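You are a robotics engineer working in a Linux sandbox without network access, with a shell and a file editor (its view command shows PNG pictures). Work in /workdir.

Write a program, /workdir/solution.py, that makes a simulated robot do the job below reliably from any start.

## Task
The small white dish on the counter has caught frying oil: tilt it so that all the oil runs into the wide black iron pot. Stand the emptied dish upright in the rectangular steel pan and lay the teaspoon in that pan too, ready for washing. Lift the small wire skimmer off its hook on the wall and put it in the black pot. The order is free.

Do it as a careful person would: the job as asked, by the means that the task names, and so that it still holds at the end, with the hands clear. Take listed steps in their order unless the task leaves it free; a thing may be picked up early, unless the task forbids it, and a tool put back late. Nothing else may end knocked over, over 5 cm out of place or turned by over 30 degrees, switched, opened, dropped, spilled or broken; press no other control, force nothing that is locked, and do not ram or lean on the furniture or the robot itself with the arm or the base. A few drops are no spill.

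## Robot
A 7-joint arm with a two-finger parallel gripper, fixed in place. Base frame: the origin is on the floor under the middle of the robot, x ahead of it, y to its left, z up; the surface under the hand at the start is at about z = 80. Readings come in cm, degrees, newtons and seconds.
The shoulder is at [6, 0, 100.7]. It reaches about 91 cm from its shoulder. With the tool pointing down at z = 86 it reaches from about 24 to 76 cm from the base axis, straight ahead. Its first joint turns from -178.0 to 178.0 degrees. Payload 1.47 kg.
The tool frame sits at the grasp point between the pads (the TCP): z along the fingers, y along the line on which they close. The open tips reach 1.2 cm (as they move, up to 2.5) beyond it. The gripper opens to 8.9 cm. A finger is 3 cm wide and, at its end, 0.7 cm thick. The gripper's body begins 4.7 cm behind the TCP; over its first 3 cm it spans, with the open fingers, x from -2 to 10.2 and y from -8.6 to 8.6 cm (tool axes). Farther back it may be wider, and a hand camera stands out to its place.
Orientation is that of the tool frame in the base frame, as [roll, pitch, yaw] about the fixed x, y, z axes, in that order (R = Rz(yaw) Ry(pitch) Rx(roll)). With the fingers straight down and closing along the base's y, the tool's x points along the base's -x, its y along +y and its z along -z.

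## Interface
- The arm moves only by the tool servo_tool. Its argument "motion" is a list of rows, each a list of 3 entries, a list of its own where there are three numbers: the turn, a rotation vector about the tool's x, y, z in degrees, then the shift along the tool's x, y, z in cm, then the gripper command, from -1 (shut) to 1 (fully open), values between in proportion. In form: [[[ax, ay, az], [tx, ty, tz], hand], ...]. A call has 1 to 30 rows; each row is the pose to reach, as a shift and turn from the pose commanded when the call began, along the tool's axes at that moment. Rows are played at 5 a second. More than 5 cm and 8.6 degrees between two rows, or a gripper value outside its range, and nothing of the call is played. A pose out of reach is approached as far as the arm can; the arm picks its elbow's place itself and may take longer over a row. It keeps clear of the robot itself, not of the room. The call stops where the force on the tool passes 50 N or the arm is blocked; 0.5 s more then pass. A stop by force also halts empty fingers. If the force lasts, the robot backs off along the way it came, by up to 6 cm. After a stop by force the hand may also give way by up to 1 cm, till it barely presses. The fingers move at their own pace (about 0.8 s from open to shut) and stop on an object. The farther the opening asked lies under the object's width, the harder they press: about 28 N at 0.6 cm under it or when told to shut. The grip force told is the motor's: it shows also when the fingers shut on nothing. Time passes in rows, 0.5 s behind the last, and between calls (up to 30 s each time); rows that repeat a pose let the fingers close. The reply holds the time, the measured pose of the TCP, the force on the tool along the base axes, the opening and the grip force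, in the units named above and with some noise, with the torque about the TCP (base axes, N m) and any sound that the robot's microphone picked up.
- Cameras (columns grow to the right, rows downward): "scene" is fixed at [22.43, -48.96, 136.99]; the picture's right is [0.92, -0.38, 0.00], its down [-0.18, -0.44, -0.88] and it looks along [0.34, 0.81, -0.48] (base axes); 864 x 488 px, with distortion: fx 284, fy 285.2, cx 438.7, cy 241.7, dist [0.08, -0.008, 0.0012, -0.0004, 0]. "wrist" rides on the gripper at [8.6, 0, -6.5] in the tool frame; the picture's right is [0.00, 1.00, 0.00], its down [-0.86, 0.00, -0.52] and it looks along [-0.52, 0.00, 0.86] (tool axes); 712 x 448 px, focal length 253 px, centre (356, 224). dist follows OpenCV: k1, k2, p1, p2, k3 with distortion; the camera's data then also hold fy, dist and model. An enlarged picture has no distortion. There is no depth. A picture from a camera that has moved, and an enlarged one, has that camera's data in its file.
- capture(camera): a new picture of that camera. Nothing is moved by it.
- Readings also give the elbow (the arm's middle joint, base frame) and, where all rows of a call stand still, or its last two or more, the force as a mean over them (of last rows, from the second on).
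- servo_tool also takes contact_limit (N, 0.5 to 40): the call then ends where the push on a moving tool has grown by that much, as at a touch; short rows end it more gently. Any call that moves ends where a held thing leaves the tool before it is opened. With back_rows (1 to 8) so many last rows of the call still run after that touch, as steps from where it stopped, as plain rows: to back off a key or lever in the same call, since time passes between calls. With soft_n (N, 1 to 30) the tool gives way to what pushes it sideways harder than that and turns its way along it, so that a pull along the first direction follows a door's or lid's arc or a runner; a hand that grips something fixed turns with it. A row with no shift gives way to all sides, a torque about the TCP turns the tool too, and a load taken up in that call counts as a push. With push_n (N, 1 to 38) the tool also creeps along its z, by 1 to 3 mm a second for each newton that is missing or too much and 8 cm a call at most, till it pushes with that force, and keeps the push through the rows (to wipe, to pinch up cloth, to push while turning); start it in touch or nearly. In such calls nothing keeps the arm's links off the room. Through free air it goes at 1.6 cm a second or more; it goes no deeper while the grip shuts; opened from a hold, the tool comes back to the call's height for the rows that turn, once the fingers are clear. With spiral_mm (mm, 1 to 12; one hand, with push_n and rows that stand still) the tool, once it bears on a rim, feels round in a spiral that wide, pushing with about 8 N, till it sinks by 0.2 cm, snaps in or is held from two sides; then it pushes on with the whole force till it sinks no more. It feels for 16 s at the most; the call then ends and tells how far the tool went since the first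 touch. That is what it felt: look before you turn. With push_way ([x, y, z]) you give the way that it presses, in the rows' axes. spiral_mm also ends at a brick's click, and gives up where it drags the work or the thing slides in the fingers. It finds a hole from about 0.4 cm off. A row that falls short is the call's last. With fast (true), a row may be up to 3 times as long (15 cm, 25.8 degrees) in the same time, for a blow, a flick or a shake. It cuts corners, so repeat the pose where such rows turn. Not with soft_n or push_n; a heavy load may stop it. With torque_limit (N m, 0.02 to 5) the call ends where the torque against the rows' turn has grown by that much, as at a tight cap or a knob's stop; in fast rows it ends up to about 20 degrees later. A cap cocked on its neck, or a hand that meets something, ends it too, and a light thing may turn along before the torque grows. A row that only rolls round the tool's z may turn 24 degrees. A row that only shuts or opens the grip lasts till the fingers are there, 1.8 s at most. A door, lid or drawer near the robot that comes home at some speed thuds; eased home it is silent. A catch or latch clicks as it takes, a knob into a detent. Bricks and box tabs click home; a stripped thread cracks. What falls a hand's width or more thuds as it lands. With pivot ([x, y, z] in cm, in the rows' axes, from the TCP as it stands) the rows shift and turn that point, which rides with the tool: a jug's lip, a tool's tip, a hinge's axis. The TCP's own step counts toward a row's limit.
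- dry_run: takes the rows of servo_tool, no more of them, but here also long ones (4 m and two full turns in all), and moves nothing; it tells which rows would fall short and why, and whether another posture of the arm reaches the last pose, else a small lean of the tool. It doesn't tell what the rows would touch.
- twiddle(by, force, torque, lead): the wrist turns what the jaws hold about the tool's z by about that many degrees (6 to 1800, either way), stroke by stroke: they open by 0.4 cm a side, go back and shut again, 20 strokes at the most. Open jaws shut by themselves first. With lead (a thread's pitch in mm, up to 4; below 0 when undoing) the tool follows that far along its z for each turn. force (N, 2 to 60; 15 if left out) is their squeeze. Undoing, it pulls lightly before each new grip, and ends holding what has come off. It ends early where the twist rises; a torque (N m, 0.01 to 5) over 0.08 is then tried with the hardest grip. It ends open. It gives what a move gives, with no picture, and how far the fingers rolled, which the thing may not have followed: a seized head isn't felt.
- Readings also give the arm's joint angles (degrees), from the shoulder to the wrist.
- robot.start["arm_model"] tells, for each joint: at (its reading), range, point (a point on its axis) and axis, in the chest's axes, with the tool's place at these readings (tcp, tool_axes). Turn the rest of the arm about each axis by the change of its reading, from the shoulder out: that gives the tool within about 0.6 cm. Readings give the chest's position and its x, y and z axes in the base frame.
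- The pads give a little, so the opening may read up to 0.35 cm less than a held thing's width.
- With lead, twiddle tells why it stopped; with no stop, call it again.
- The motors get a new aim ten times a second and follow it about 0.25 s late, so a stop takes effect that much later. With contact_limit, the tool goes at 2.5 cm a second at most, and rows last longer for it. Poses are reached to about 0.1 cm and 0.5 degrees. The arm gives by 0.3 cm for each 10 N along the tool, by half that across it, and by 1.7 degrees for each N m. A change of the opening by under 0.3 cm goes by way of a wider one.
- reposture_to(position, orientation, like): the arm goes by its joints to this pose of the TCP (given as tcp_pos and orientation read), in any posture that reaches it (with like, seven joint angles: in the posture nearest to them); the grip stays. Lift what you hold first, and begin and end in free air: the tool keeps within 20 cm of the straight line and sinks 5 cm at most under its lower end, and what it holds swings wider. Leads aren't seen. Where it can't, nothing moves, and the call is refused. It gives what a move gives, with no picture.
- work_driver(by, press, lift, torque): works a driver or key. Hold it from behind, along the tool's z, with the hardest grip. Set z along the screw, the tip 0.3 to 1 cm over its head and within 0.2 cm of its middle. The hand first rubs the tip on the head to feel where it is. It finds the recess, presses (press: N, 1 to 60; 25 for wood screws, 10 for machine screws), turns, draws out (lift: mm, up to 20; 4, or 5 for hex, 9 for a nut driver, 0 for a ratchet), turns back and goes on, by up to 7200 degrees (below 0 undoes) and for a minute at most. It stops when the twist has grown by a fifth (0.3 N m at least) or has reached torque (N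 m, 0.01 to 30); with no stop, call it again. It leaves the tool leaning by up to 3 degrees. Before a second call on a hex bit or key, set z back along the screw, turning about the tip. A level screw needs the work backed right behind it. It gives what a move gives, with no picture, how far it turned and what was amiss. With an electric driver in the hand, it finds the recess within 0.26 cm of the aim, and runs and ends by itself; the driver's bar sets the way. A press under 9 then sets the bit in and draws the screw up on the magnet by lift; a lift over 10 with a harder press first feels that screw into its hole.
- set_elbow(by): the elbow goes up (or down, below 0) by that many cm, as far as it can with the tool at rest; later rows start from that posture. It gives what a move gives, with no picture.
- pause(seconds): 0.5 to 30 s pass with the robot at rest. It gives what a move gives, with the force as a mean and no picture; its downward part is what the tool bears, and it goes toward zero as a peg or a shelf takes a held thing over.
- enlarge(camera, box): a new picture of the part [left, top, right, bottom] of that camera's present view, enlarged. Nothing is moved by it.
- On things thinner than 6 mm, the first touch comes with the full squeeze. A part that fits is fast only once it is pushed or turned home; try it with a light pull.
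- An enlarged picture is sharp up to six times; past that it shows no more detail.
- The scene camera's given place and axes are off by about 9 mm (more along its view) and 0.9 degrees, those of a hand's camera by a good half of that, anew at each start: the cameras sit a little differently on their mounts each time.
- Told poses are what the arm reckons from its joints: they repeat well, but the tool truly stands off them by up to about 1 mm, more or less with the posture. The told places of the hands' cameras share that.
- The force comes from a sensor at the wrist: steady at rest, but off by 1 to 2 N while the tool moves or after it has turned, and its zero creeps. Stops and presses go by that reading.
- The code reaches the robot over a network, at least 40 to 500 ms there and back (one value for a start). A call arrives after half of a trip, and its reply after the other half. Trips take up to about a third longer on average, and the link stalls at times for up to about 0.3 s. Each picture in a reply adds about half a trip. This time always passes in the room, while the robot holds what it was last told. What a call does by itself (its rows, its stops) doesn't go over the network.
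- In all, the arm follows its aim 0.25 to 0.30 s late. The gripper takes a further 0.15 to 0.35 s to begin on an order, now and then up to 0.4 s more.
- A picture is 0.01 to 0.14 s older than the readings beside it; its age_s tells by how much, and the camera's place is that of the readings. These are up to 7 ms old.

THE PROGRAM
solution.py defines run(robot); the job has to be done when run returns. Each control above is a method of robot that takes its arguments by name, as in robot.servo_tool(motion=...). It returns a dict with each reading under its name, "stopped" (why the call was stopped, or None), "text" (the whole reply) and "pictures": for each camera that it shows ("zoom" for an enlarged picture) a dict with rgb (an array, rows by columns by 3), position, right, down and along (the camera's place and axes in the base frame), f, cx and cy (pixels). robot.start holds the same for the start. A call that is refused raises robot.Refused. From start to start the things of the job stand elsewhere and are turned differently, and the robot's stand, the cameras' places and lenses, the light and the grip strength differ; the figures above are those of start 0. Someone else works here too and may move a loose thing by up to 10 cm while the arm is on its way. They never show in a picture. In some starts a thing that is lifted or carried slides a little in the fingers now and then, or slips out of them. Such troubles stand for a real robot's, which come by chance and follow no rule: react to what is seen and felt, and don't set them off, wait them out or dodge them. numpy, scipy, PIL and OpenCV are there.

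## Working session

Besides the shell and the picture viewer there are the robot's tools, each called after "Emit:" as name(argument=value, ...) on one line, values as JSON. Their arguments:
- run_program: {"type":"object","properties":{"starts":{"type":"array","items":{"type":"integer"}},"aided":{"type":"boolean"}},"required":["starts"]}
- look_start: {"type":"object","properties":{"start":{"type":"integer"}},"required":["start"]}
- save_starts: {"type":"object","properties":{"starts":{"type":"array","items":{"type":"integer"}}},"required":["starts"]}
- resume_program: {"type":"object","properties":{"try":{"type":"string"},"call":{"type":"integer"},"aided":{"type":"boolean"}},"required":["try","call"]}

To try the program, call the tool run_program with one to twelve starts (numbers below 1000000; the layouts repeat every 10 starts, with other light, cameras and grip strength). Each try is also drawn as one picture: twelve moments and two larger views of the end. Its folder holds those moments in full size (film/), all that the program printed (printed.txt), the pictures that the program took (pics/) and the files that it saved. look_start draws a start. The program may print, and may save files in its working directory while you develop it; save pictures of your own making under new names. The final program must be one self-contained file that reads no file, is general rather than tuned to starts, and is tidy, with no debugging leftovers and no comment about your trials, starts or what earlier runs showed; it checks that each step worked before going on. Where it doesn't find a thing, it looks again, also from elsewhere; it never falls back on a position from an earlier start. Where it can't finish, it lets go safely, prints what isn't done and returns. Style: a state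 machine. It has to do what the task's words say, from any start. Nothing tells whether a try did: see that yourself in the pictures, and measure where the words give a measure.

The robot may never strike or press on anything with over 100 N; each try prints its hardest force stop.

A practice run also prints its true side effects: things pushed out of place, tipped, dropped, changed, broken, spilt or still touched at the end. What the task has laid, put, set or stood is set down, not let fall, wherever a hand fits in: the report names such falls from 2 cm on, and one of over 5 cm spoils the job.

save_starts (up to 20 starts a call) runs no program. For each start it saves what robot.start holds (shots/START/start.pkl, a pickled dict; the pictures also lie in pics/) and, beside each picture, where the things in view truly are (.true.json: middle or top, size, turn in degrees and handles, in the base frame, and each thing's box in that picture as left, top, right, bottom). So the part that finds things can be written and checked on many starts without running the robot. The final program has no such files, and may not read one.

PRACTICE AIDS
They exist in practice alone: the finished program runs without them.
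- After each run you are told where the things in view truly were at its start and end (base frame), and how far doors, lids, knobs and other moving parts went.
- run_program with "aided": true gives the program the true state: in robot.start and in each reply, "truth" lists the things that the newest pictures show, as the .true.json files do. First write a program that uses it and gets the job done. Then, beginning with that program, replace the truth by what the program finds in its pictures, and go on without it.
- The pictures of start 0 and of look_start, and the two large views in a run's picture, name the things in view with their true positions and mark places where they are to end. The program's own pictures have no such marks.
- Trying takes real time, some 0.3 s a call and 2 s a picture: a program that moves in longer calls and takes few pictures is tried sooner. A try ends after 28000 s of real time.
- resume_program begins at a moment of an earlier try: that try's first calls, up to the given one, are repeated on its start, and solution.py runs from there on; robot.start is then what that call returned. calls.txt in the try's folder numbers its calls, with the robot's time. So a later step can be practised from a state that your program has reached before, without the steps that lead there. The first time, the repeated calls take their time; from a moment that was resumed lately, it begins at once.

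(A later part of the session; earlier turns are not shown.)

View /tmp/m_scene0.png

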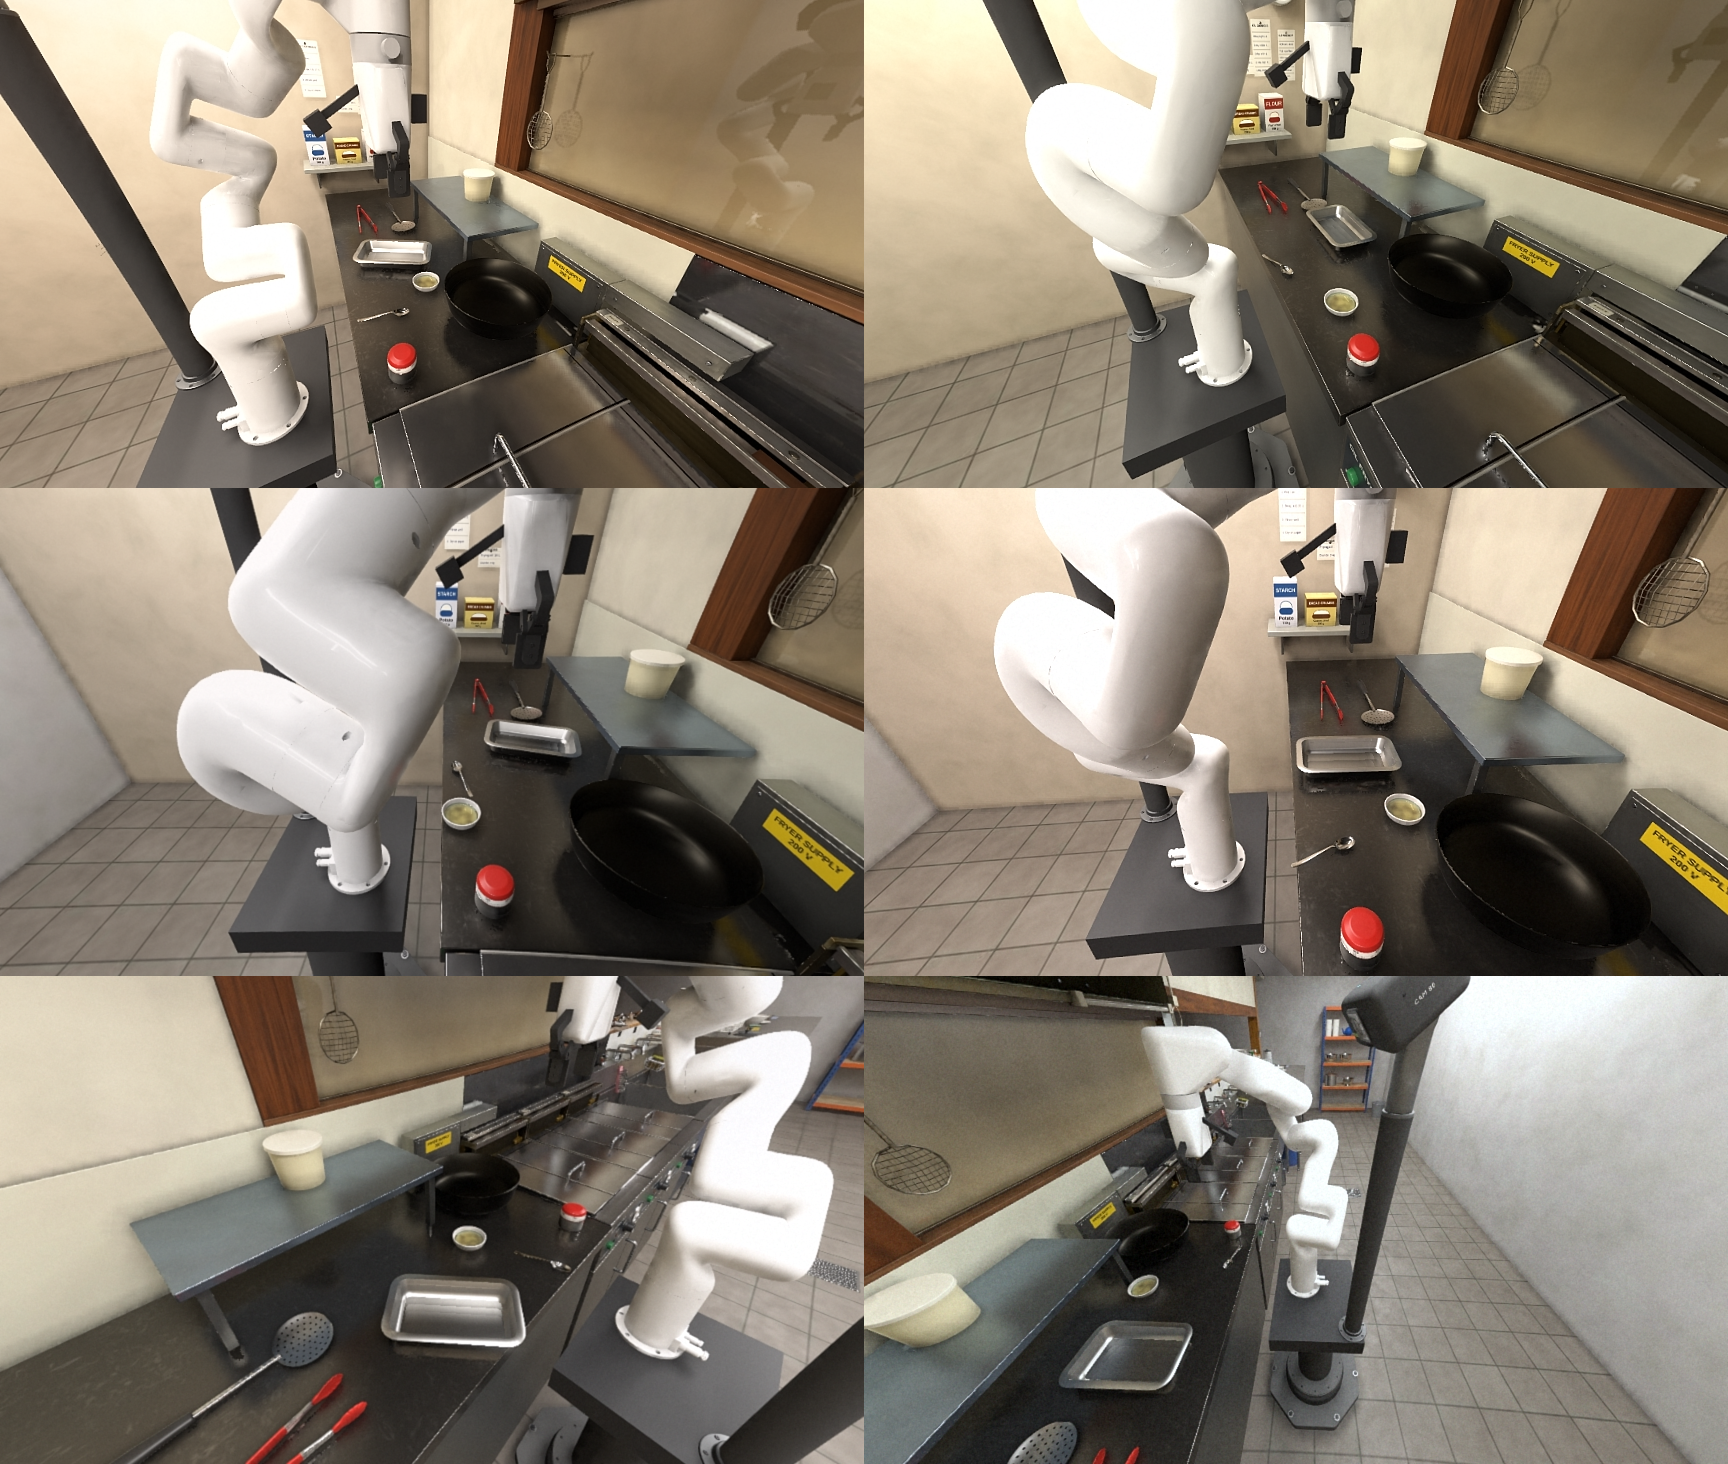

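View /tmp/m_wrist0.png

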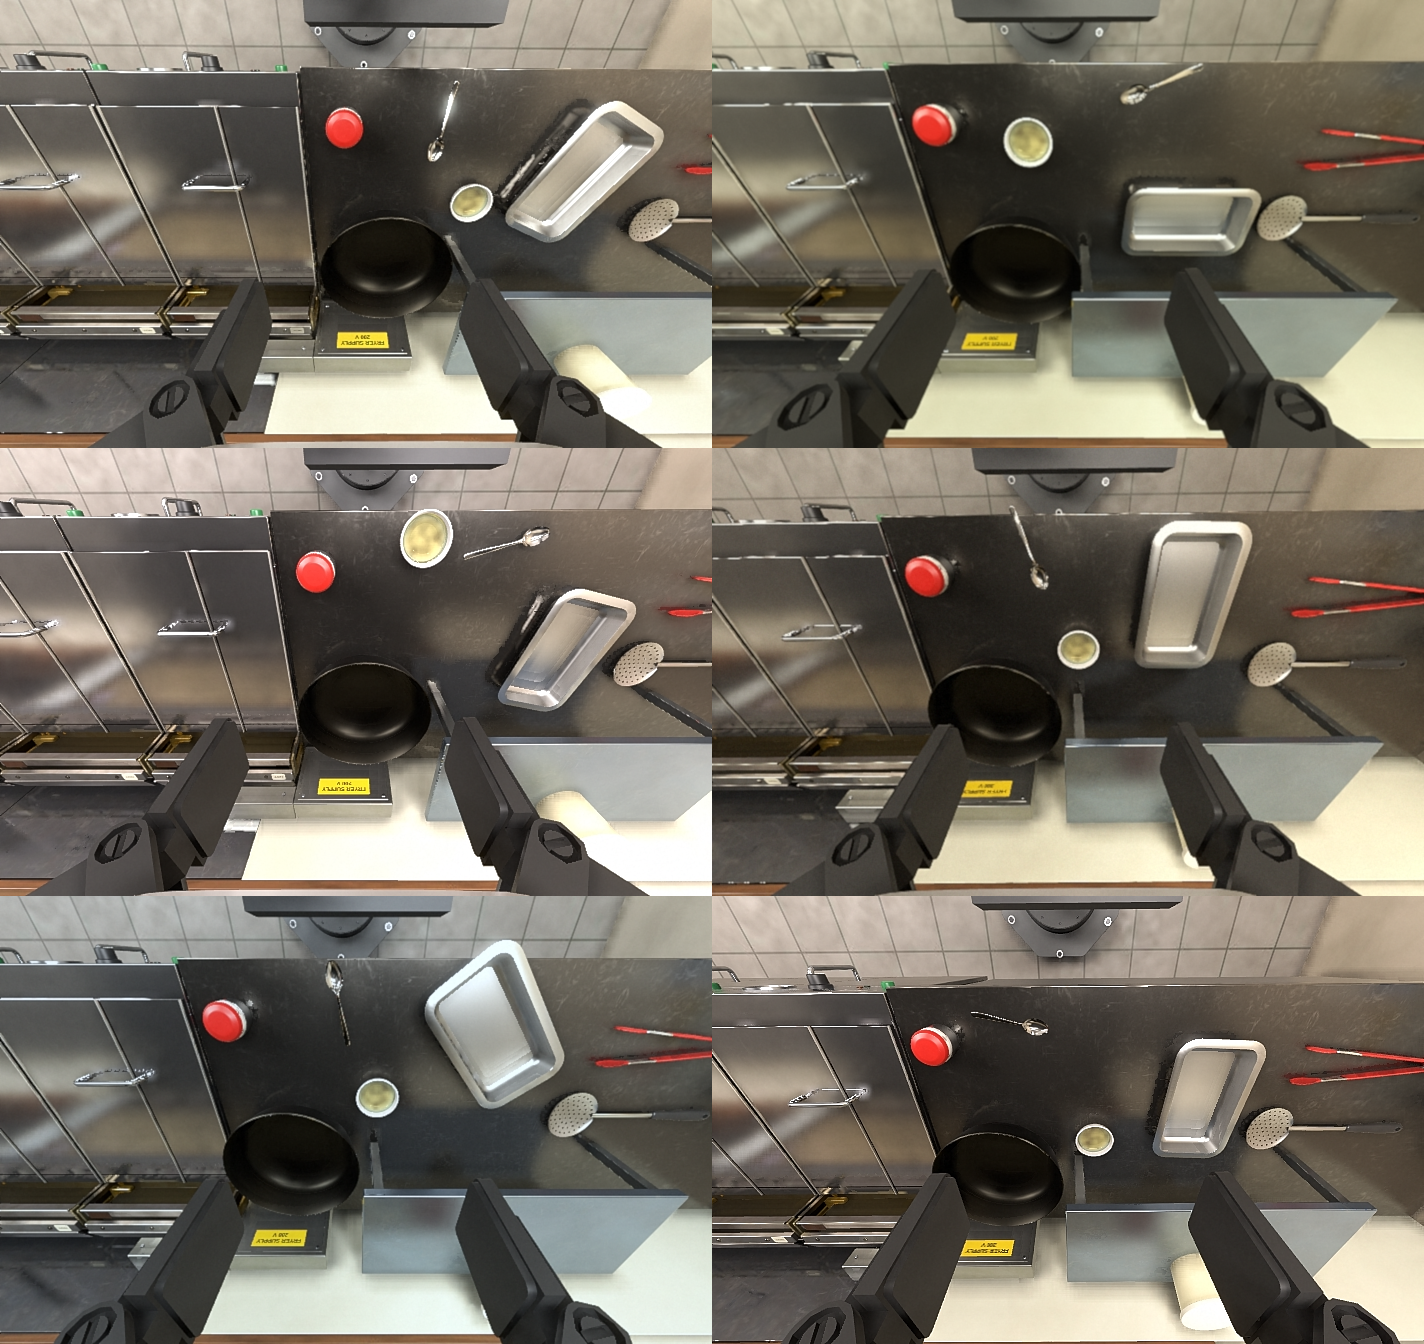

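View /tmp/m_wrist1.png

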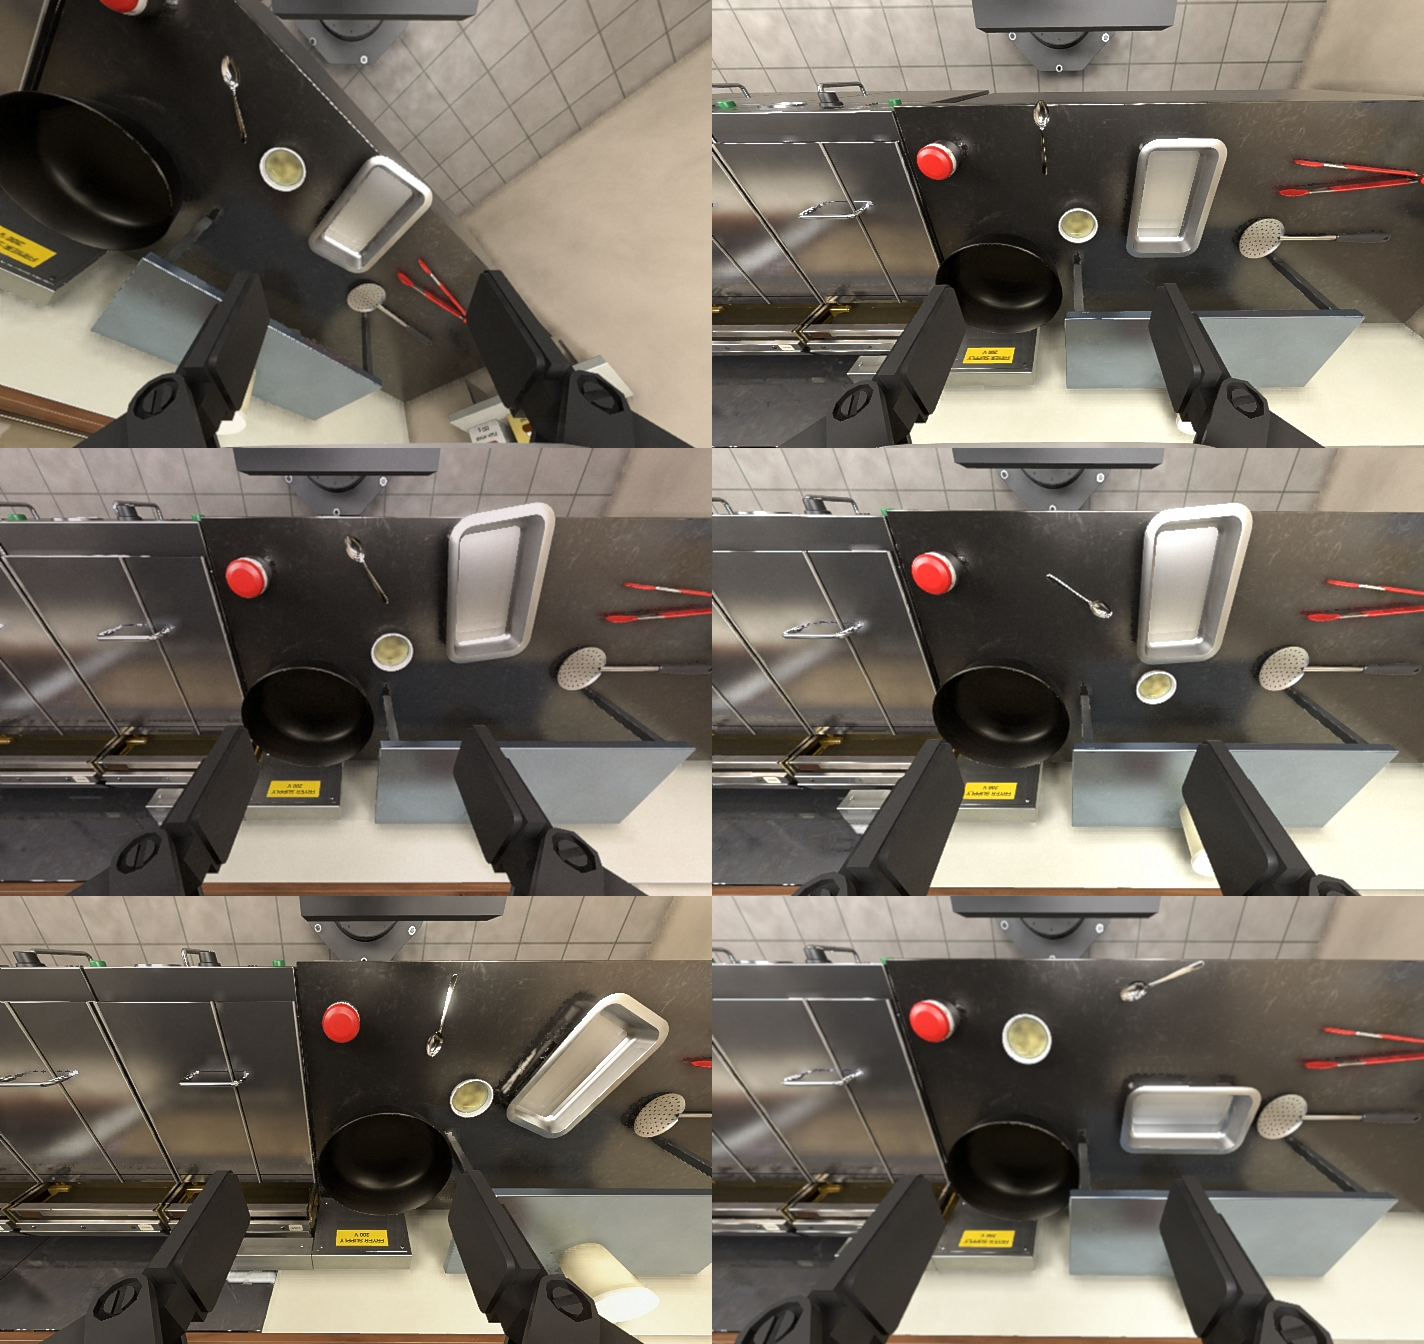

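```bash
cd /workdir; python3 -c "
import pickle,json,numpy as np
from scipy.spatial.transform import Rotation as Ro
np.set_printoptions(precision=3,suppress=True)
for s in range(20):
    d=pickle.load(open(f'shots/{s}/start.pkl','rb'))
    R=Ro.from_euler('xyz',d['orientation'],degrees=True).as_matrix()
    w=d['pictures']['wrist']
    print(s,R.T@(w['position']-d['tcp_pos']),R.T@w['right'],R.T@w['along'],w['rgb'].shape,d['pictures']['scene']['rgb'].shape)
"; free -g; which gcc g++; python3 -c "import matplotlib" ; python3 -c "import torch"; python3 -c "import sklearn"; python3 -c "import mujoco"; python3 --version
```

```text
0 [ 8.542  0.066 -6.39 ] [-0.001  1.     0.002] [-0.518 -0.002  0.855] (448, 712, 3) (488, 864, 3)
1 [ 8.74  0.05 -6.42] [0.001 1.    0.001] [-0.517 -0.     0.856] (448, 712, 3) (488, 864, 3)
2 [ 8.58 -0.08 -6.38] [-0.     1.    -0.002] [-0.516  0.002  0.857] (448, 712, 3) (488, 864, 3)
3 [ 8.71   0.116 -6.4  ] [-0.  1.  0.] [-0.516 -0.001  0.857] (448, 712, 3) (488, 864, 3)
4 [ 8.681 -0.084 -6.385] [-0.     1.     0.001] [-0.518 -0.     0.856] (448, 712, 3) (488, 864, 3)
5 [ 8.61  0.09 -6.39] [ 0.001  1.    -0.   ] [-0.517  0.001  0.856] (448, 712, 3) (488, 864, 3)
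6 [ 8.74 -0.01 -6.4 ] [ 0.  1. -0.] [-0.518  0.     0.855] (448, 712, 3) (488, 864, 3)
7 [ 8.73  0.02 -6.4 ] [0.002 1.    0.001] [-0.516  0.001  0.857] (448, 712, 3) (488, 864, 3)
8 [ 8.591 -0.121 -6.375] [-0.001  1.    -0.001] [-0.518 -0.     0.856] (448, 712, 3) (488, 864, 3)
9 [ 8.53  0.01 -6.38] [ 0.002  1.    -0.003] [-0.518  0.004  0.855] (448, 712, 3) (488, 864, 3)
10 [ 8.59  0.08 -6.41] [-0.  1.  0.] [-0.517 -0.     0.856] (448, 712, 3) (488, 864, 3)
11 [ 8.711 -0.028 -6.385] [-0.     1.     0.001] [-0.518 -0.001  0.856] (448, 712, 3) (488, 864, 3)
12 [ 8.489 -0.004 -6.355] [-0.001  1.     0.   ] [-0.516 -0.001  0.857] (448, 712, 3) (488, 864, 3)
13 [ 8.58  -0.105 -6.37 ] [0.001 1.    0.001] [-0.519 -0.     0.855] (448, 712, 3) (488, 864, 3)
14 [ 8.65  0.06 -6.41] [ 0.001  1.    -0.002] [-0.518  0.002  0.855] (448, 712, 3) (488, 864, 3)
15 [ 8.56 -0.02 -6.39] [-0.001  1.     0.002] [-0.518 -0.002  0.855] (448, 712, 3) (488, 864, 3)
16 [ 8.59   0.091 -6.39 ] [-0.     1.     0.001] [-0.518 -0.001  0.856] (448, 712, 3) (488, 864, 3)
17 [ 8.71 -0.02 -6.41] [-0.001  1.    -0.   ] [-0.518 -0.     0.855] (448, 712, 3) (488, 864, 3)
18 [ 8.661  0.115 -6.385] [-0.002  1.     0.001] [-0.517 -0.002  0.856] (448, 712, 3) (488, 864, 3)
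19 [ 8.62   0.125 -6.39 ] [0.001 1.    0.001] [-0.517 -0.     0.856] (448, 712, 3) (488, 864, 3)
               total        used        free      shared  buff/cache   available
Mem:               3           0           3           0           0           3
Swap:              0           0           0
Python 3.13.15which: no gcc in (/usr/local/sbin:/usr/local/bin:/usr/sbin:/usr/bin:/sbin:/bin)
which: no g++ in (/usr/local/sbin:/usr/local/bin:/usr/sbin:/usr/bin:/sbin:/bin)
Traceback (most recent call last):
  File "<string>", line 1, in <module>
    import matplotlib
ModuleNotFoundError: No module named 'matplotlib'
Traceback (most recent call last):
  File "<string>", line 1, in <module>
    import torch
ModuleNotFoundError: No module named 'torch'
Traceback (most recent call last):
  File "<string>", line 1, in <module>
    import sklearn
ModuleNotFoundError: No module named 'sklearn'
```

```bash
mkdir -p /workdir/dev; cd /workdir; cat > dev/base.py <<'EOF'
import numpy as np, cv2, pickle, json
from scipy.spatial.transform import Rotation as Ro
np.set_printoptions(precision=2, suppress=True, linewidth=160)
def unit(v):
    v=np.asarray(v,float); return v/np.linalg.norm(v)
def frame(z, y):
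    z=unit(z); y=np.asarray(y,float); y=unit(y-z*(y@z)); return np.column_stack([np.cross(y,z),y,z])
def rot(axis,deg): return Ro.from_rotvec(unit(axis)*np.radians(deg)).as_matrix()
DOWN=frame([0,0,-1],[0,1,0])
class Arm:
    def __init__(s,robot):
        s.r=robot; s.last=robot.start
        s.p=np.array(s.last['tcp_pos']); s.R=Ro.from_euler('xyz',s.last['orientation'],degrees=True).as_matrix(); s.g=1.0; s.n=0
    def meas(s):
        return np.array(s.last['tcp_pos']), Ro.from_euler('xyz',s.last['orientation'],degrees=True).as_matrix()
    def go(s,p=None,R=None,g=None,v=4.0,w=7.5,hold=0,**kw):
        p=s.p if p is None else np.asarray(p,float); R=s.R if R is None else R
        if g is not None: s.g=g
        rv=Ro.from_matrix(s.R.T@R).as_rotvec(degrees=True)
        n=max(1,int(np.ceil(max(np.linalg.norm(p-s.p)/v,np.linalg.norm(rv)/w))))
        poses=[(s.p+(p-s.p)*k/n, s.R@Ro.from_rotvec(rv*k/n,degrees=True).as_matrix()) for k in range(1,n+1)]+[(p,R)]*hold
        for i in range(0,len(poses),30):
            ch=poses[i:i+30]
            rows=[[Ro.from_matrix(s.R.T@b).as_rotvec(degrees=True).tolist(),(s.R.T@(a-s.p)).tolist(),s.g] for a,b in ch]
            s.last=s.r.servo_tool(motion=rows,**kw)
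            s.p,s.R=ch[-1]
            mp,mR=s.meas()
            if s.last['stopped'] or np.linalg.norm(mp-s.p)>0.5:
                print('STOP',s.last['stopped'],s.last['text']); s.p,s.R=mp,mR; break
        return s.last
    def save(s,name,rep=None):
        rep=rep or s.r.capture(camera='wrist')
        pickle.dump(rep,open(name+'.pkl','wb'))
        return rep
EOF
cat dev/base.py > solution.py; cat >> solution.py <<'EOF'
def run(robot):
    a=Arm(robot)
    r=robot.enlarge(camera='scene',box=[490,40,630,160]); print(r['text'], {k:v for k,v in r['pictures']['zoom'].items() if k!='rgb'}, r['pictures']['zoom']['rgb'].shape)
    r=robot.enlarge(camera='scene',box=[340,230,460,330]); print(r['text'])
    r=a.go([50,22,128],rot([0,1,0],-60)@DOWN); print(r['text'],r.keys(),r['pictures'].keys())
    a.save('a')
    r=a.go([70,25,135],rot([0,1,0],-70)@DOWN); print(r['text'])
    a.save('b')
    r=robot.enlarge(camera='wrist',box=[256,150,456,400]); print(r['text']); a.save('bz',r)
    r=a.go([72,12,139],rot([0,0,1],45)@rot([0,1,0],-70)@DOWN); print(r['text'])
    a.save('c')
    r=robot.enlarge(camera='wrist',box=[256,150,456,400]); print(r['text']); a.save('cz',r)
    print(robot.dry_run(motion=[[[0,0,0],[0,0,10],1],[[0,0,0],[0,0,40],1]]))
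EOF
```

```text
(no output)
```

Emit:
run_program(starts=[0], aided=true)

```text
start 0: the program ran to its end; ended at 11 s after 11 calls; force stops 0; side effects: none; picture: runs/002_start0/film.png
truly, at the start (base frame, cm): dip dish middle [47.0, 20.0, 81.5], turned -90.0 degrees; iron pot middle [60.5, 2.5, 84.8], turned 0.0 degrees; steel pan middle [41.8, 39.0, 82.0], turned -25.0 degrees; teaspoon middle [31.8, 12.1, 80.7], turned -10.0 degrees; small skimmer middle [84.1, 25.0, 130.6], turned -90.0 degrees; dial middle [32.0, -6.0, 84.8], turned to 0.0 degrees (shut 0.0, open 355.0); kitchen timer middle [32.0, -6.0, 81.7], turned -90.0 degrees
truly, at the end (base frame, cm): dip dish middle [47.0, 20.0, 81.5], turned -90.0 degrees; iron pot middle [60.5, 2.5, 84.8], turned 0.0 degrees; steel pan middle [41.8, 39.0, 82.0], turned -25.0 degrees; teaspoon middle [31.8, 12.1, 80.7], turned -10.0 degrees; small skimmer middle [84.1, 25.0, 130.6], turned -90.0 degrees
truly, parts that move: dial turns from 0 (shut) to 355 (open) degrees: 0 at the start, 0 to 0 on the way, 0 at the end
7, 32.7, 113.4, 85.9, 85.7, 159.8]
elbow: [5.81, 29.4, 105.31]
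joints allow a turn about the tool's z of: [10.0, -330.0]
chest position: [-0.02, 0.0, 100.69]
chest axes: [[1.0, 0.0, 0.0], [0.0, 1.0, 0.0001], [0.0, -0.0001, 1.0]] dict_keys(['stopped', 'text', 'time_s', 'tcp_pos', 'orientation', 'contact_force', 'moment', 'gripper_width', 'gripper_force', 'joint angles', 'elbow', "joints allow a turn about the tool's z of", 'chest position', 'chest axes', 'truth', 'pictures']) dict_keys([])
time_s: 6.2
tcp_pos: [69.96, 24.97, 135.07]
orientation: [-179.9, 69.7, -179.8]
contact_force: [-1.9, 2.2, -0.3]
moment: [-0.12, -0.14, -0.34]
gripper_width: 8.88
gripper_force: 0.1
joint angles: [-112.3, -76.0, 44.9, 73.8, 100.3, 68.1, 170.1]
elbow: [19.9, 24.09, 111.41]
joints allow a turn about the tool's z of: [0.0, -360.0]
chest position: [-0.03, 0.01, 100.69]
chest axes: [[1.0, 0.0, 0.0001], [0.0, 1.0, 0.0], [-0.0001, 0.0, 1.0]]
1.79 times; it has an f, cx and cy of its own
time_s: 9.6
tcp_pos: [71.98, 12.0, 139.03]
orientation: [-179.4, 69.8, -134.5]
contact_force: [-0.8, 0.7, 1.0]
moment: [-0.13, 0.09, -0.18]
gripper_width: 8.88
gripper_force: 0.0
joint angles: [-138.6, -46.5, 73.5, 59.9, 122.5, 92.6, 122.5]
elbow: [24.51, 9.59, 122.0]
joints allow a turn about the tool's z of: [50.0, -310.0]
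chest position: [-0.02, 0.0, 100.69]
chest axes: [[1.0, -0.0002, 0.0], [0.0002, 1.0, 0.0001], [0.0, -0.0001, 1.0]]
1.79 times; it has an f, cx and cy of its own
{'stopped': None, 'text': 'would fall short: row 2 (row 2: the arm is stretched; short by 27.6 cm and 0.0 degrees; no clear posture reaches the last pose from here)', 'would fall short': 'row 2 (row 2: the arm is stretched; short by 27.6 cm and 0.0 degrees; no clear posture reaches the last pose from here)', 'truth': [{'name': 'dip dish', 'centre': [47.0, 20.0, 81.5], 'size': [8.5, 8.3, 3.0], 'yaw': -90.0, 'tilt': 0, 'foot_top_z': [80.0, 83.0]}, {'name': 'iron pot', 'centre': [60.5, 2.5, 84.8], 'size': [28.0, 27.3, 9.6], 'yaw': 0.0, 'tilt': 0, 'foot_top_z': [80.0, 89.6]}, {'name': 'steel pan', 'centre': [41.8, 39.0, 82.0], 'size': [26.5, 16.2, 4.0], 'yaw': -25.0, 'tilt': 0, 'foot_top_z': [80.0, 84.0]}, {'name': 'teaspoon', 'centre': [31.8, 12.1, 80.7], 'size': [14.0, 2.9, 1.4], 'yaw': -10.0, 'tilt': 0, 'foot_top_z': [80.0, 81.4], 'handles': [[29.9, 12.4, 80.7]]}, {'name': 'small skimmer', 'centre': [84.1, 25.0, 130.6], 'size': [10.9, 1.6, 24.0], 'yaw': -90.0, 'tilt': 0, 'foot_top_z': [118.6, 142.6]}], 'pictures': {}}
```

```bash
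cd /workdir; ls -R runs/002_start0; cat runs/002_start0/calls.txt; head -30 runs/002_start0/printed.txt
cat > dev/mont.py <<'EOF'
import sys
from PIL import Image
out=sys.argv[1]; nc=int(sys.argv[2]); sc=float(sys.argv[3]); fs=sys.argv[4:]
ims=[Image.open(f).convert('RGB') for f in fs]
ims=[i.resize((int(i.width*sc),int(i.height*sc)),Image.LANCZOS) for i in ims]
w=max(i.width for i in ims);h=max(i.height for i in ims)
M=Image.new('RGB',(nc*w,-(-len(ims)//nc)*h))
for k,i in enumerate(ims): M.paste(i,((k%nc)*w,(k//nc)*h))
M.save(out)
EOF
python3 dev/mont.py /tmp/m.png 3 1 $(ls runs/002_start0/pics/*.png | grep -v 000_)
```

```text
runs/002_start0:
a.pkl
b.pkl
bz.pkl
c.pkl
calls.txt
cz.pkl
film
film.png
pics
printed.txt
solution.py

runs/002_start0/film:
00_0s.png
01_0s.png
02_0s.png
03_6s.png
04_6s.png
05_6s.png
06_6s.png
07_6s.png
08_6s.png
09_11s.png
10_11s.png
11_11s.png

runs/002_start0/pics:
000_scene.json
000_scene.png
000_wrist.json
000_wrist.png
001_zoom.json
001_zoom.png
002_zoom.json
002_zoom.png
004_wrist.json
004_wrist.png
007_wrist.json
007_wrist.png
008_zoom.json
008_zoom.png
010_wrist.json
010_wrist.png
011_zoom.json
011_zoom.png
1 0.2 s enlarge
2 0.8 s enlarge
3 3.6 s servo_tool
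4 4.0 s capture
5 6.2 s servo_tool
6 6.6 s capture
7 7.1 s enlarge
8 9.6 s servo_tool
9 10.0 s capture
10 10.5 s enlarge
11 11.1 s dry_run
4.21 times; it has an f, cx and cy of its own {'position': array([ 22.43, -48.96, 136.99]), 'right': array([ 0.92, -0.38,  0.  ]), 'down': array([-0.18, -0.44, -0.88]), 'along': array([ 0.34,  0.81, -0.48]), 'f': 1196.9, 'cx': -61.6, 'cy': 817.6, 'age_s': 0.075} (486, 864, 3)
4.92 times; it has an f, cx and cy of its own
time_s: 3.6
tcp_pos: [49.96, 21.93, 128.05]
orientation: [179.8, 59.8, 179.5]
contact_force: [-1.1, 1.3, 0.0]
moment: [-0.13, -0.08, -0.22]
gripper_width: 8.88
gripper_force: 0.1
joint angles: [-84.2, -89.7, 32.7, 113.4, 85.9, 85.7, 159.8]
elbow: [5.81, 29.4, 105.31]
joints allow a turn about the tool's z of: [10.0, -330.0]
chest position: [-0.02, 0.0, 100.69]
chest axes: [[1.0, 0.0, 0.0], [0.0, 1.0, 0.0001], [0.0, -0.0001, 1.0]] dict_keys(['stopped', 'text', 'time_s', 'tcp_pos', 'orientation', 'contact_force', 'moment', 'gripper_width', 'gripper_force', 'joint angles', 'elbow', "joints allow a turn about the tool's z of", 'chest position', 'chest axes', 'truth', 'pictures']) dict_keys([])
time_s: 6.2
tcp_pos: [69.96, 24.97, 135.07]
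orientation: [-179.9, 69.7, -179.8]
contact_force: [-1.9, 2.2, -0.3]
moment: [-0.12, -0.14, -0.34]
gripper_width: 8.88
gripper_force: 0.1
joint angles: [-112.3, -76.0, 44.9, 73.8, 100.3, 68.1, 170.1]
elbow: [19.9, 24.09, 111.41]
joints allow a turn about the tool's z of: [0.0, -360.0]
chest position: [-0.03, 0.01, 100.69]
chest axes: [[1.0, 0.0, 0.0001], [0.0, 1.0, 0.0], [-0.0001, 0.0, 1.0]]
1.79 times; it has an f, cx and cy of its own
time_s: 9.6
tcp_pos: [71.98, 12.0, 139.03]
orientation: [-179.4, 69.8, -134.5]
```

View /tmp/m.png

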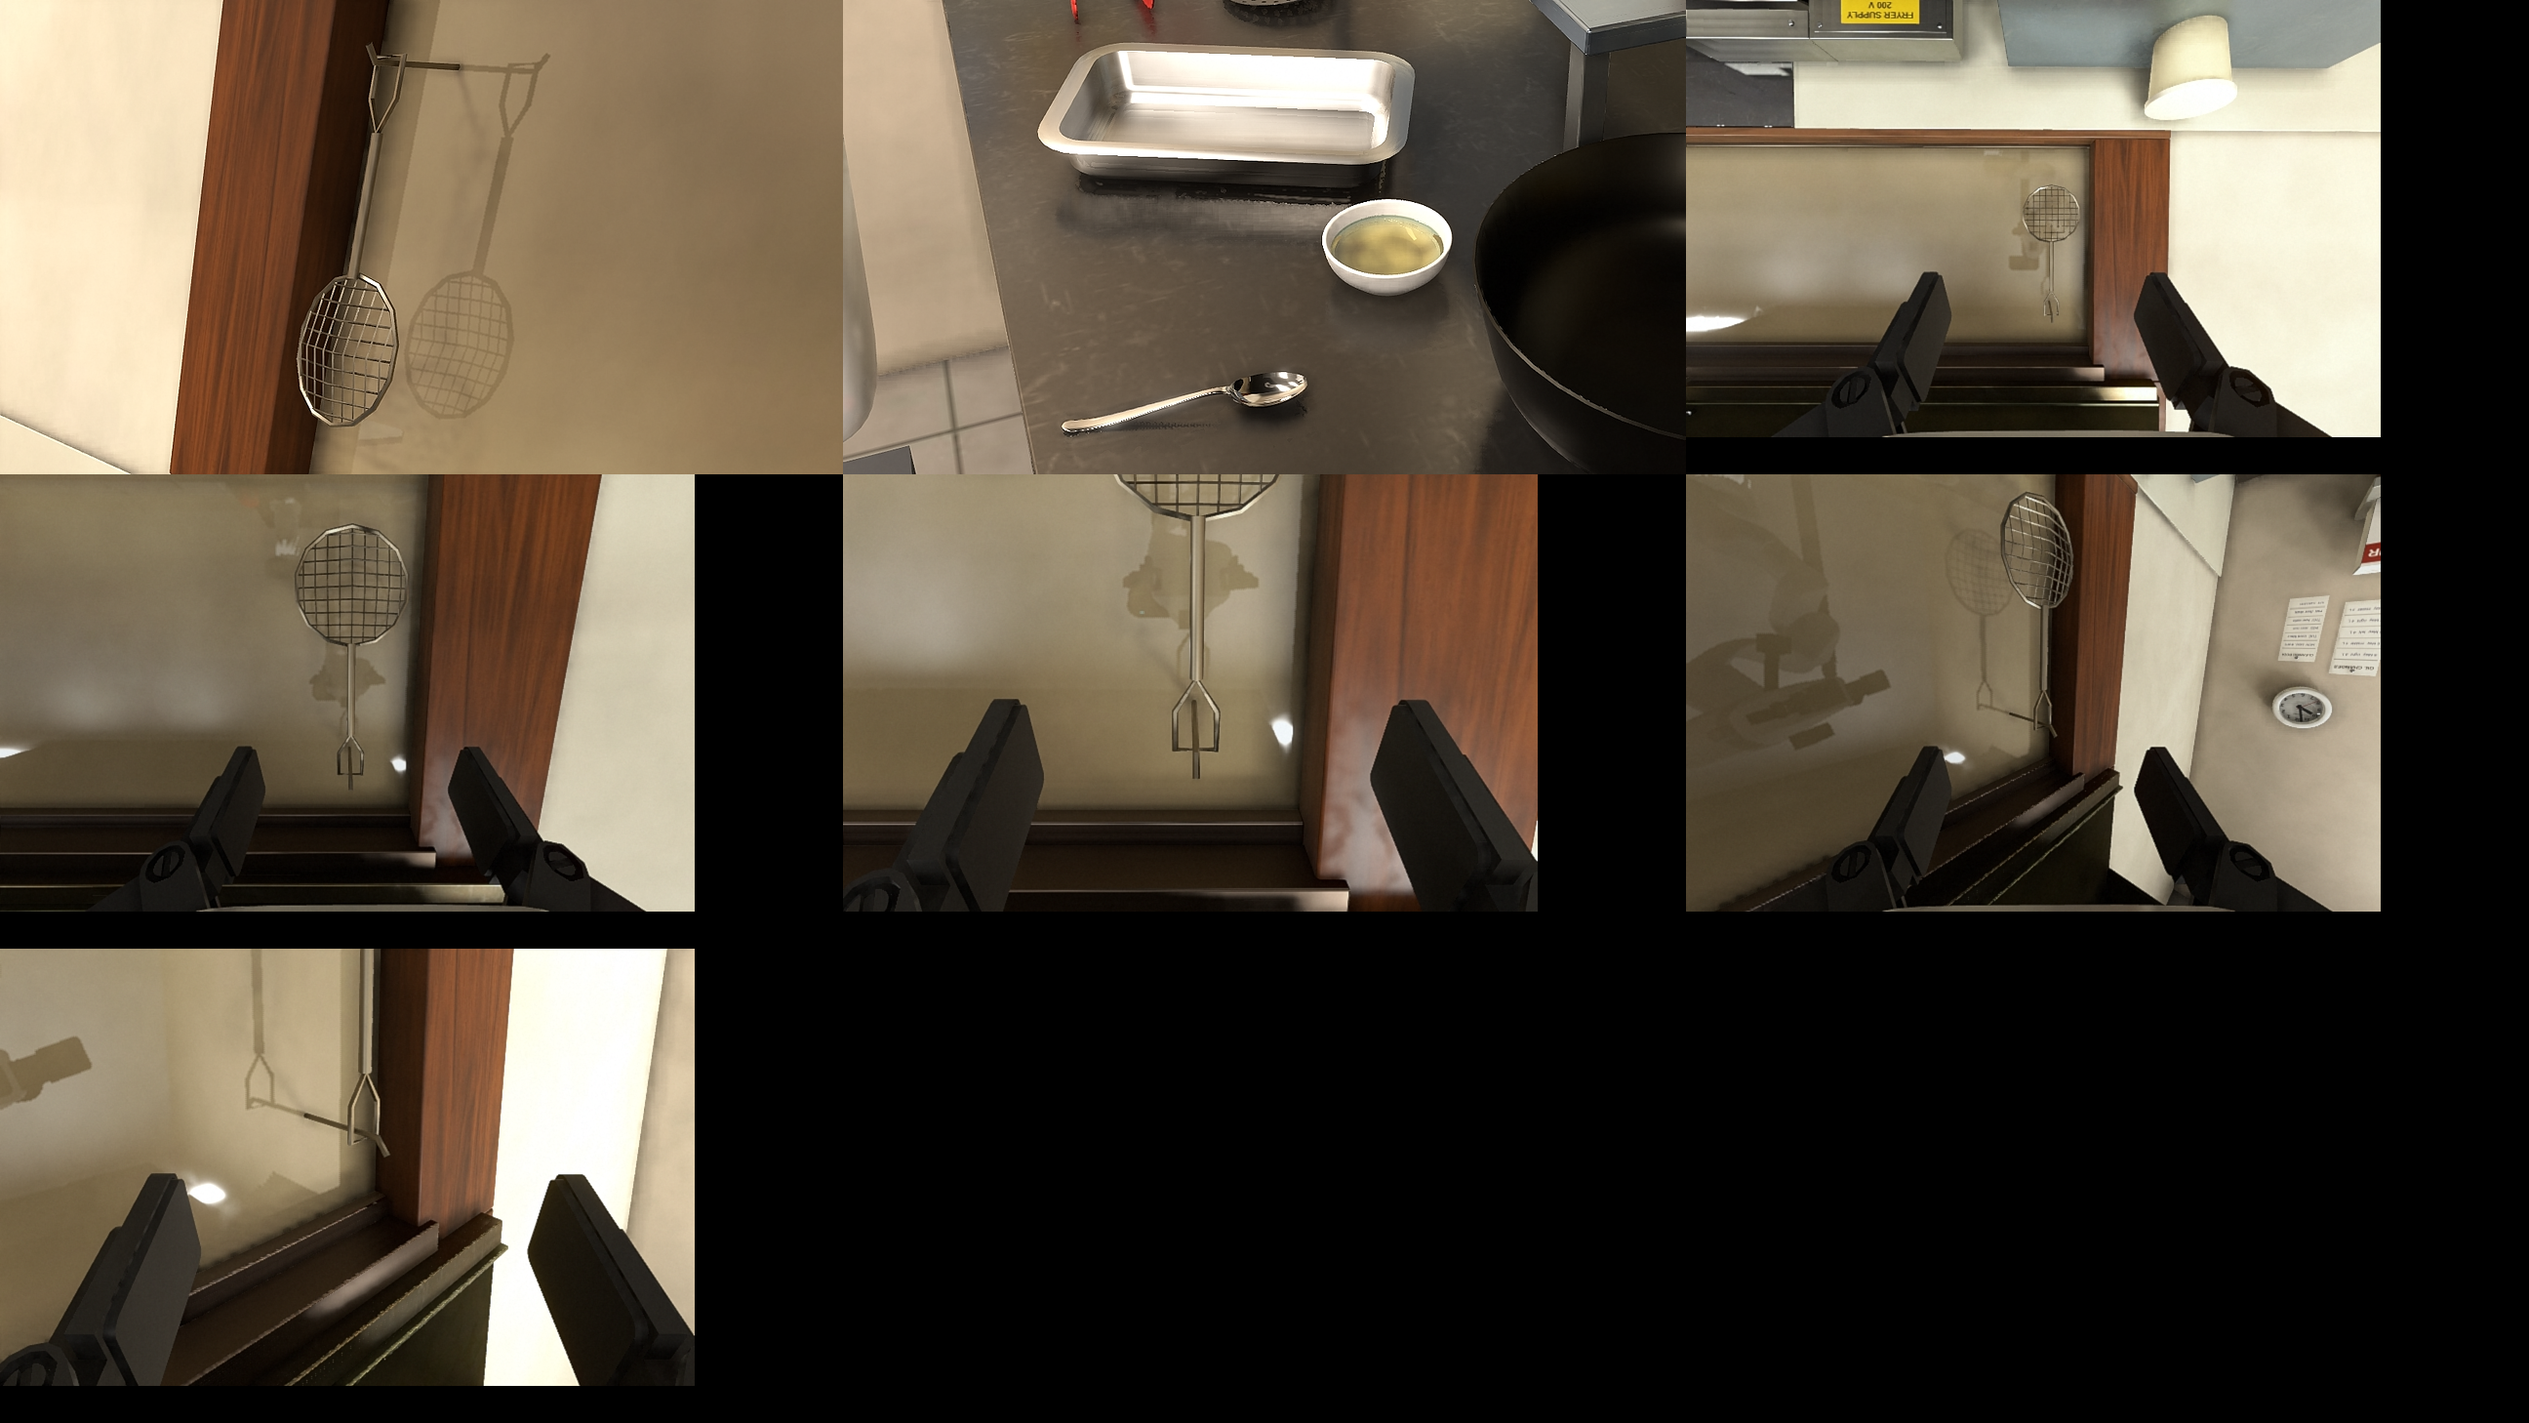

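```bash
cd /workdir; cat > dev/kin.py <<'EOF'
class Kin:
    def __init__(s,start):
        m=start['arm_model']; c=np.array(start['chest position'])
        s.q0=np.array(m['at']); s.lim=np.array(m['range']); s.pt=np.array(m['point'])+c; s.ax=np.array([unit(a) for a in m['axis']])
        s.tcp=np.array(m['tcp'])+c; s.R0=np.array(m['tool_axes']).T
    def fk(s,q):
        Rs=Ro.from_rotvec(s.ax*np.radians(q-s.q0)[:,None]).as_matrix()
        R=np.eye(3);t=np.zeros(3);P=[];A=[]
        for i in range(7):
            P.append(R@s.pt[i]+t);A.append(R@s.ax[i])
            t=t+R@(s.pt[i]-Rs[i]@s.pt[i]);R=R@Rs[i]
        return R@s.tcp+t,R@s.R0,np.array(P),np.array(A)
    def ik(s,q,p,R,n=30,pref=None):
        q=np.array(q,float)
        for _ in range(n):
            a,B,P,A=s.fk(q)
            e=np.r_[(p-a)/100,Ro.from_matrix(R@B.T).as_rotvec()*.3]
            J=np.vstack([np.cross(A,a-P).T/100,A.T*.3])
            Ji=J.T@np.linalg.inv(J@J.T+1e-5*np.eye(6))
            d=np.degrees(Ji@e)
            if pref is not None: d+=(np.eye(7)-Ji@J)@(pref(q))
            d*=min(1,15/max(1e-9,np.abs(d).max()))
            q=np.clip(q+d,s.lim[:,0],s.lim[:,1])
            if np.abs(d).max()<.01:break
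        return q,np.linalg.norm(e)*100
EOF
cat dev/base.py dev/kin.py > /tmp/t.py; cat >> /tmp/t.py <<'EOF'
st=pickle.load(open('shots/0/start.pkl','rb')); K=Kin(st)
prev=st
for n in 'abc':
    d=pickle.load(open(f'runs/002_start0/{n}.pkl','rb')); print(d.keys())
    w=d['pictures']['wrist']; print(w['position'],w['along'],w['right'])
qs=[[-90.5, -49.0, 32.7, 97.5, 29.0, 123.2, 129.1],[-84.2, -89.7, 32.7, 113.4, 85.9, 85.7, 159.8],[-112.3, -76.0, 44.9, 73.8, 100.3, 68.1, 170.1],[-138.6, -46.5, 73.5, 59.9, 122.5, 92.6, 122.5]]
for a,b,n in zip(qs,qs[1:],'abc'):
    p0,R0,_,_=K.fk(np.array(a));p1,R1,P,_=K.fk(np.array(b)); q=np.array(a)
    rv=Ro.from_matrix(R0.T@R1).as_rotvec()
    for t in np.linspace(0,1,30): q,e=K.ik(q,p0+(p1-p0)*t,R0@Ro.from_rotvec(rv*t).as_matrix())
    w=pickle.load(open(f'runs/002_start0/{n}.pkl','rb'))['pictures']['wrist']
    print(p1,P[3],q,b,R1.T@(w['position']-p1))
EOF
python3 /tmp/t.py
```

```text
dict_keys(['stopped', 'text', 'taken', 'truth', 'pictures'])
[ 40.13  22.09 123.7 ] [ 1.   -0.    0.02] [ 0.  1. -0.]
dict_keys(['stopped', 'text', 'taken', 'truth', 'pictures'])
[ 61.02  25.02 129.06] [0.98 0.   0.19] [-0.  1. -0.]
dict_keys(['stopped', 'text', 'taken', 'truth', 'pictures'])
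[ 65.74   5.6  133.1 ] [0.69 0.69 0.19] [-0.71  0.71 -0.  ]
[ 49.95  21.92 127.99] [  5.84  29.42 105.26] [-84.3  -89.77  32.63 113.4   85.99  85.81 159.79] [-84.2, -89.7, 32.7, 113.4, 85.9, 85.7, 159.8] [ 8.65  0.1  -6.33]
[ 69.93  24.99 135.06] [ 19.86  24.08 111.38] [-112.24  -75.94   44.99   73.8   100.2    68.02  170.09] [-112.3, -76.0, 44.9, 73.8, 100.3, 68.1, 170.1] [ 8.72  0.05 -6.27]
[ 71.96  12.03 139.01] [ 24.49   9.62 121.93] [-139.01  -47.6    71.9    60.05  124.45   93.55  122.99] [-138.6, -46.5, 73.5, 59.9, 122.5, 92.6, 122.5] [ 8.64 -0.13 -6.35]
```

```bash
cd /workdir; python3 -c "
from PIL import Image
i=Image.open('runs/002_start0/film.png'); print(i.size); print(Image.open('runs/002_start0/film/11_11s.png').size)"; python3 dev/mont.py /tmp/m.png 2 0.9 shots/7/pics/000_scene.png shots/11/pics/000_scene.png shots/6/pics/000_scene.png shots/19/pics/000_scene.png
```

```text
(1280, 1000)
(640, 400)
```

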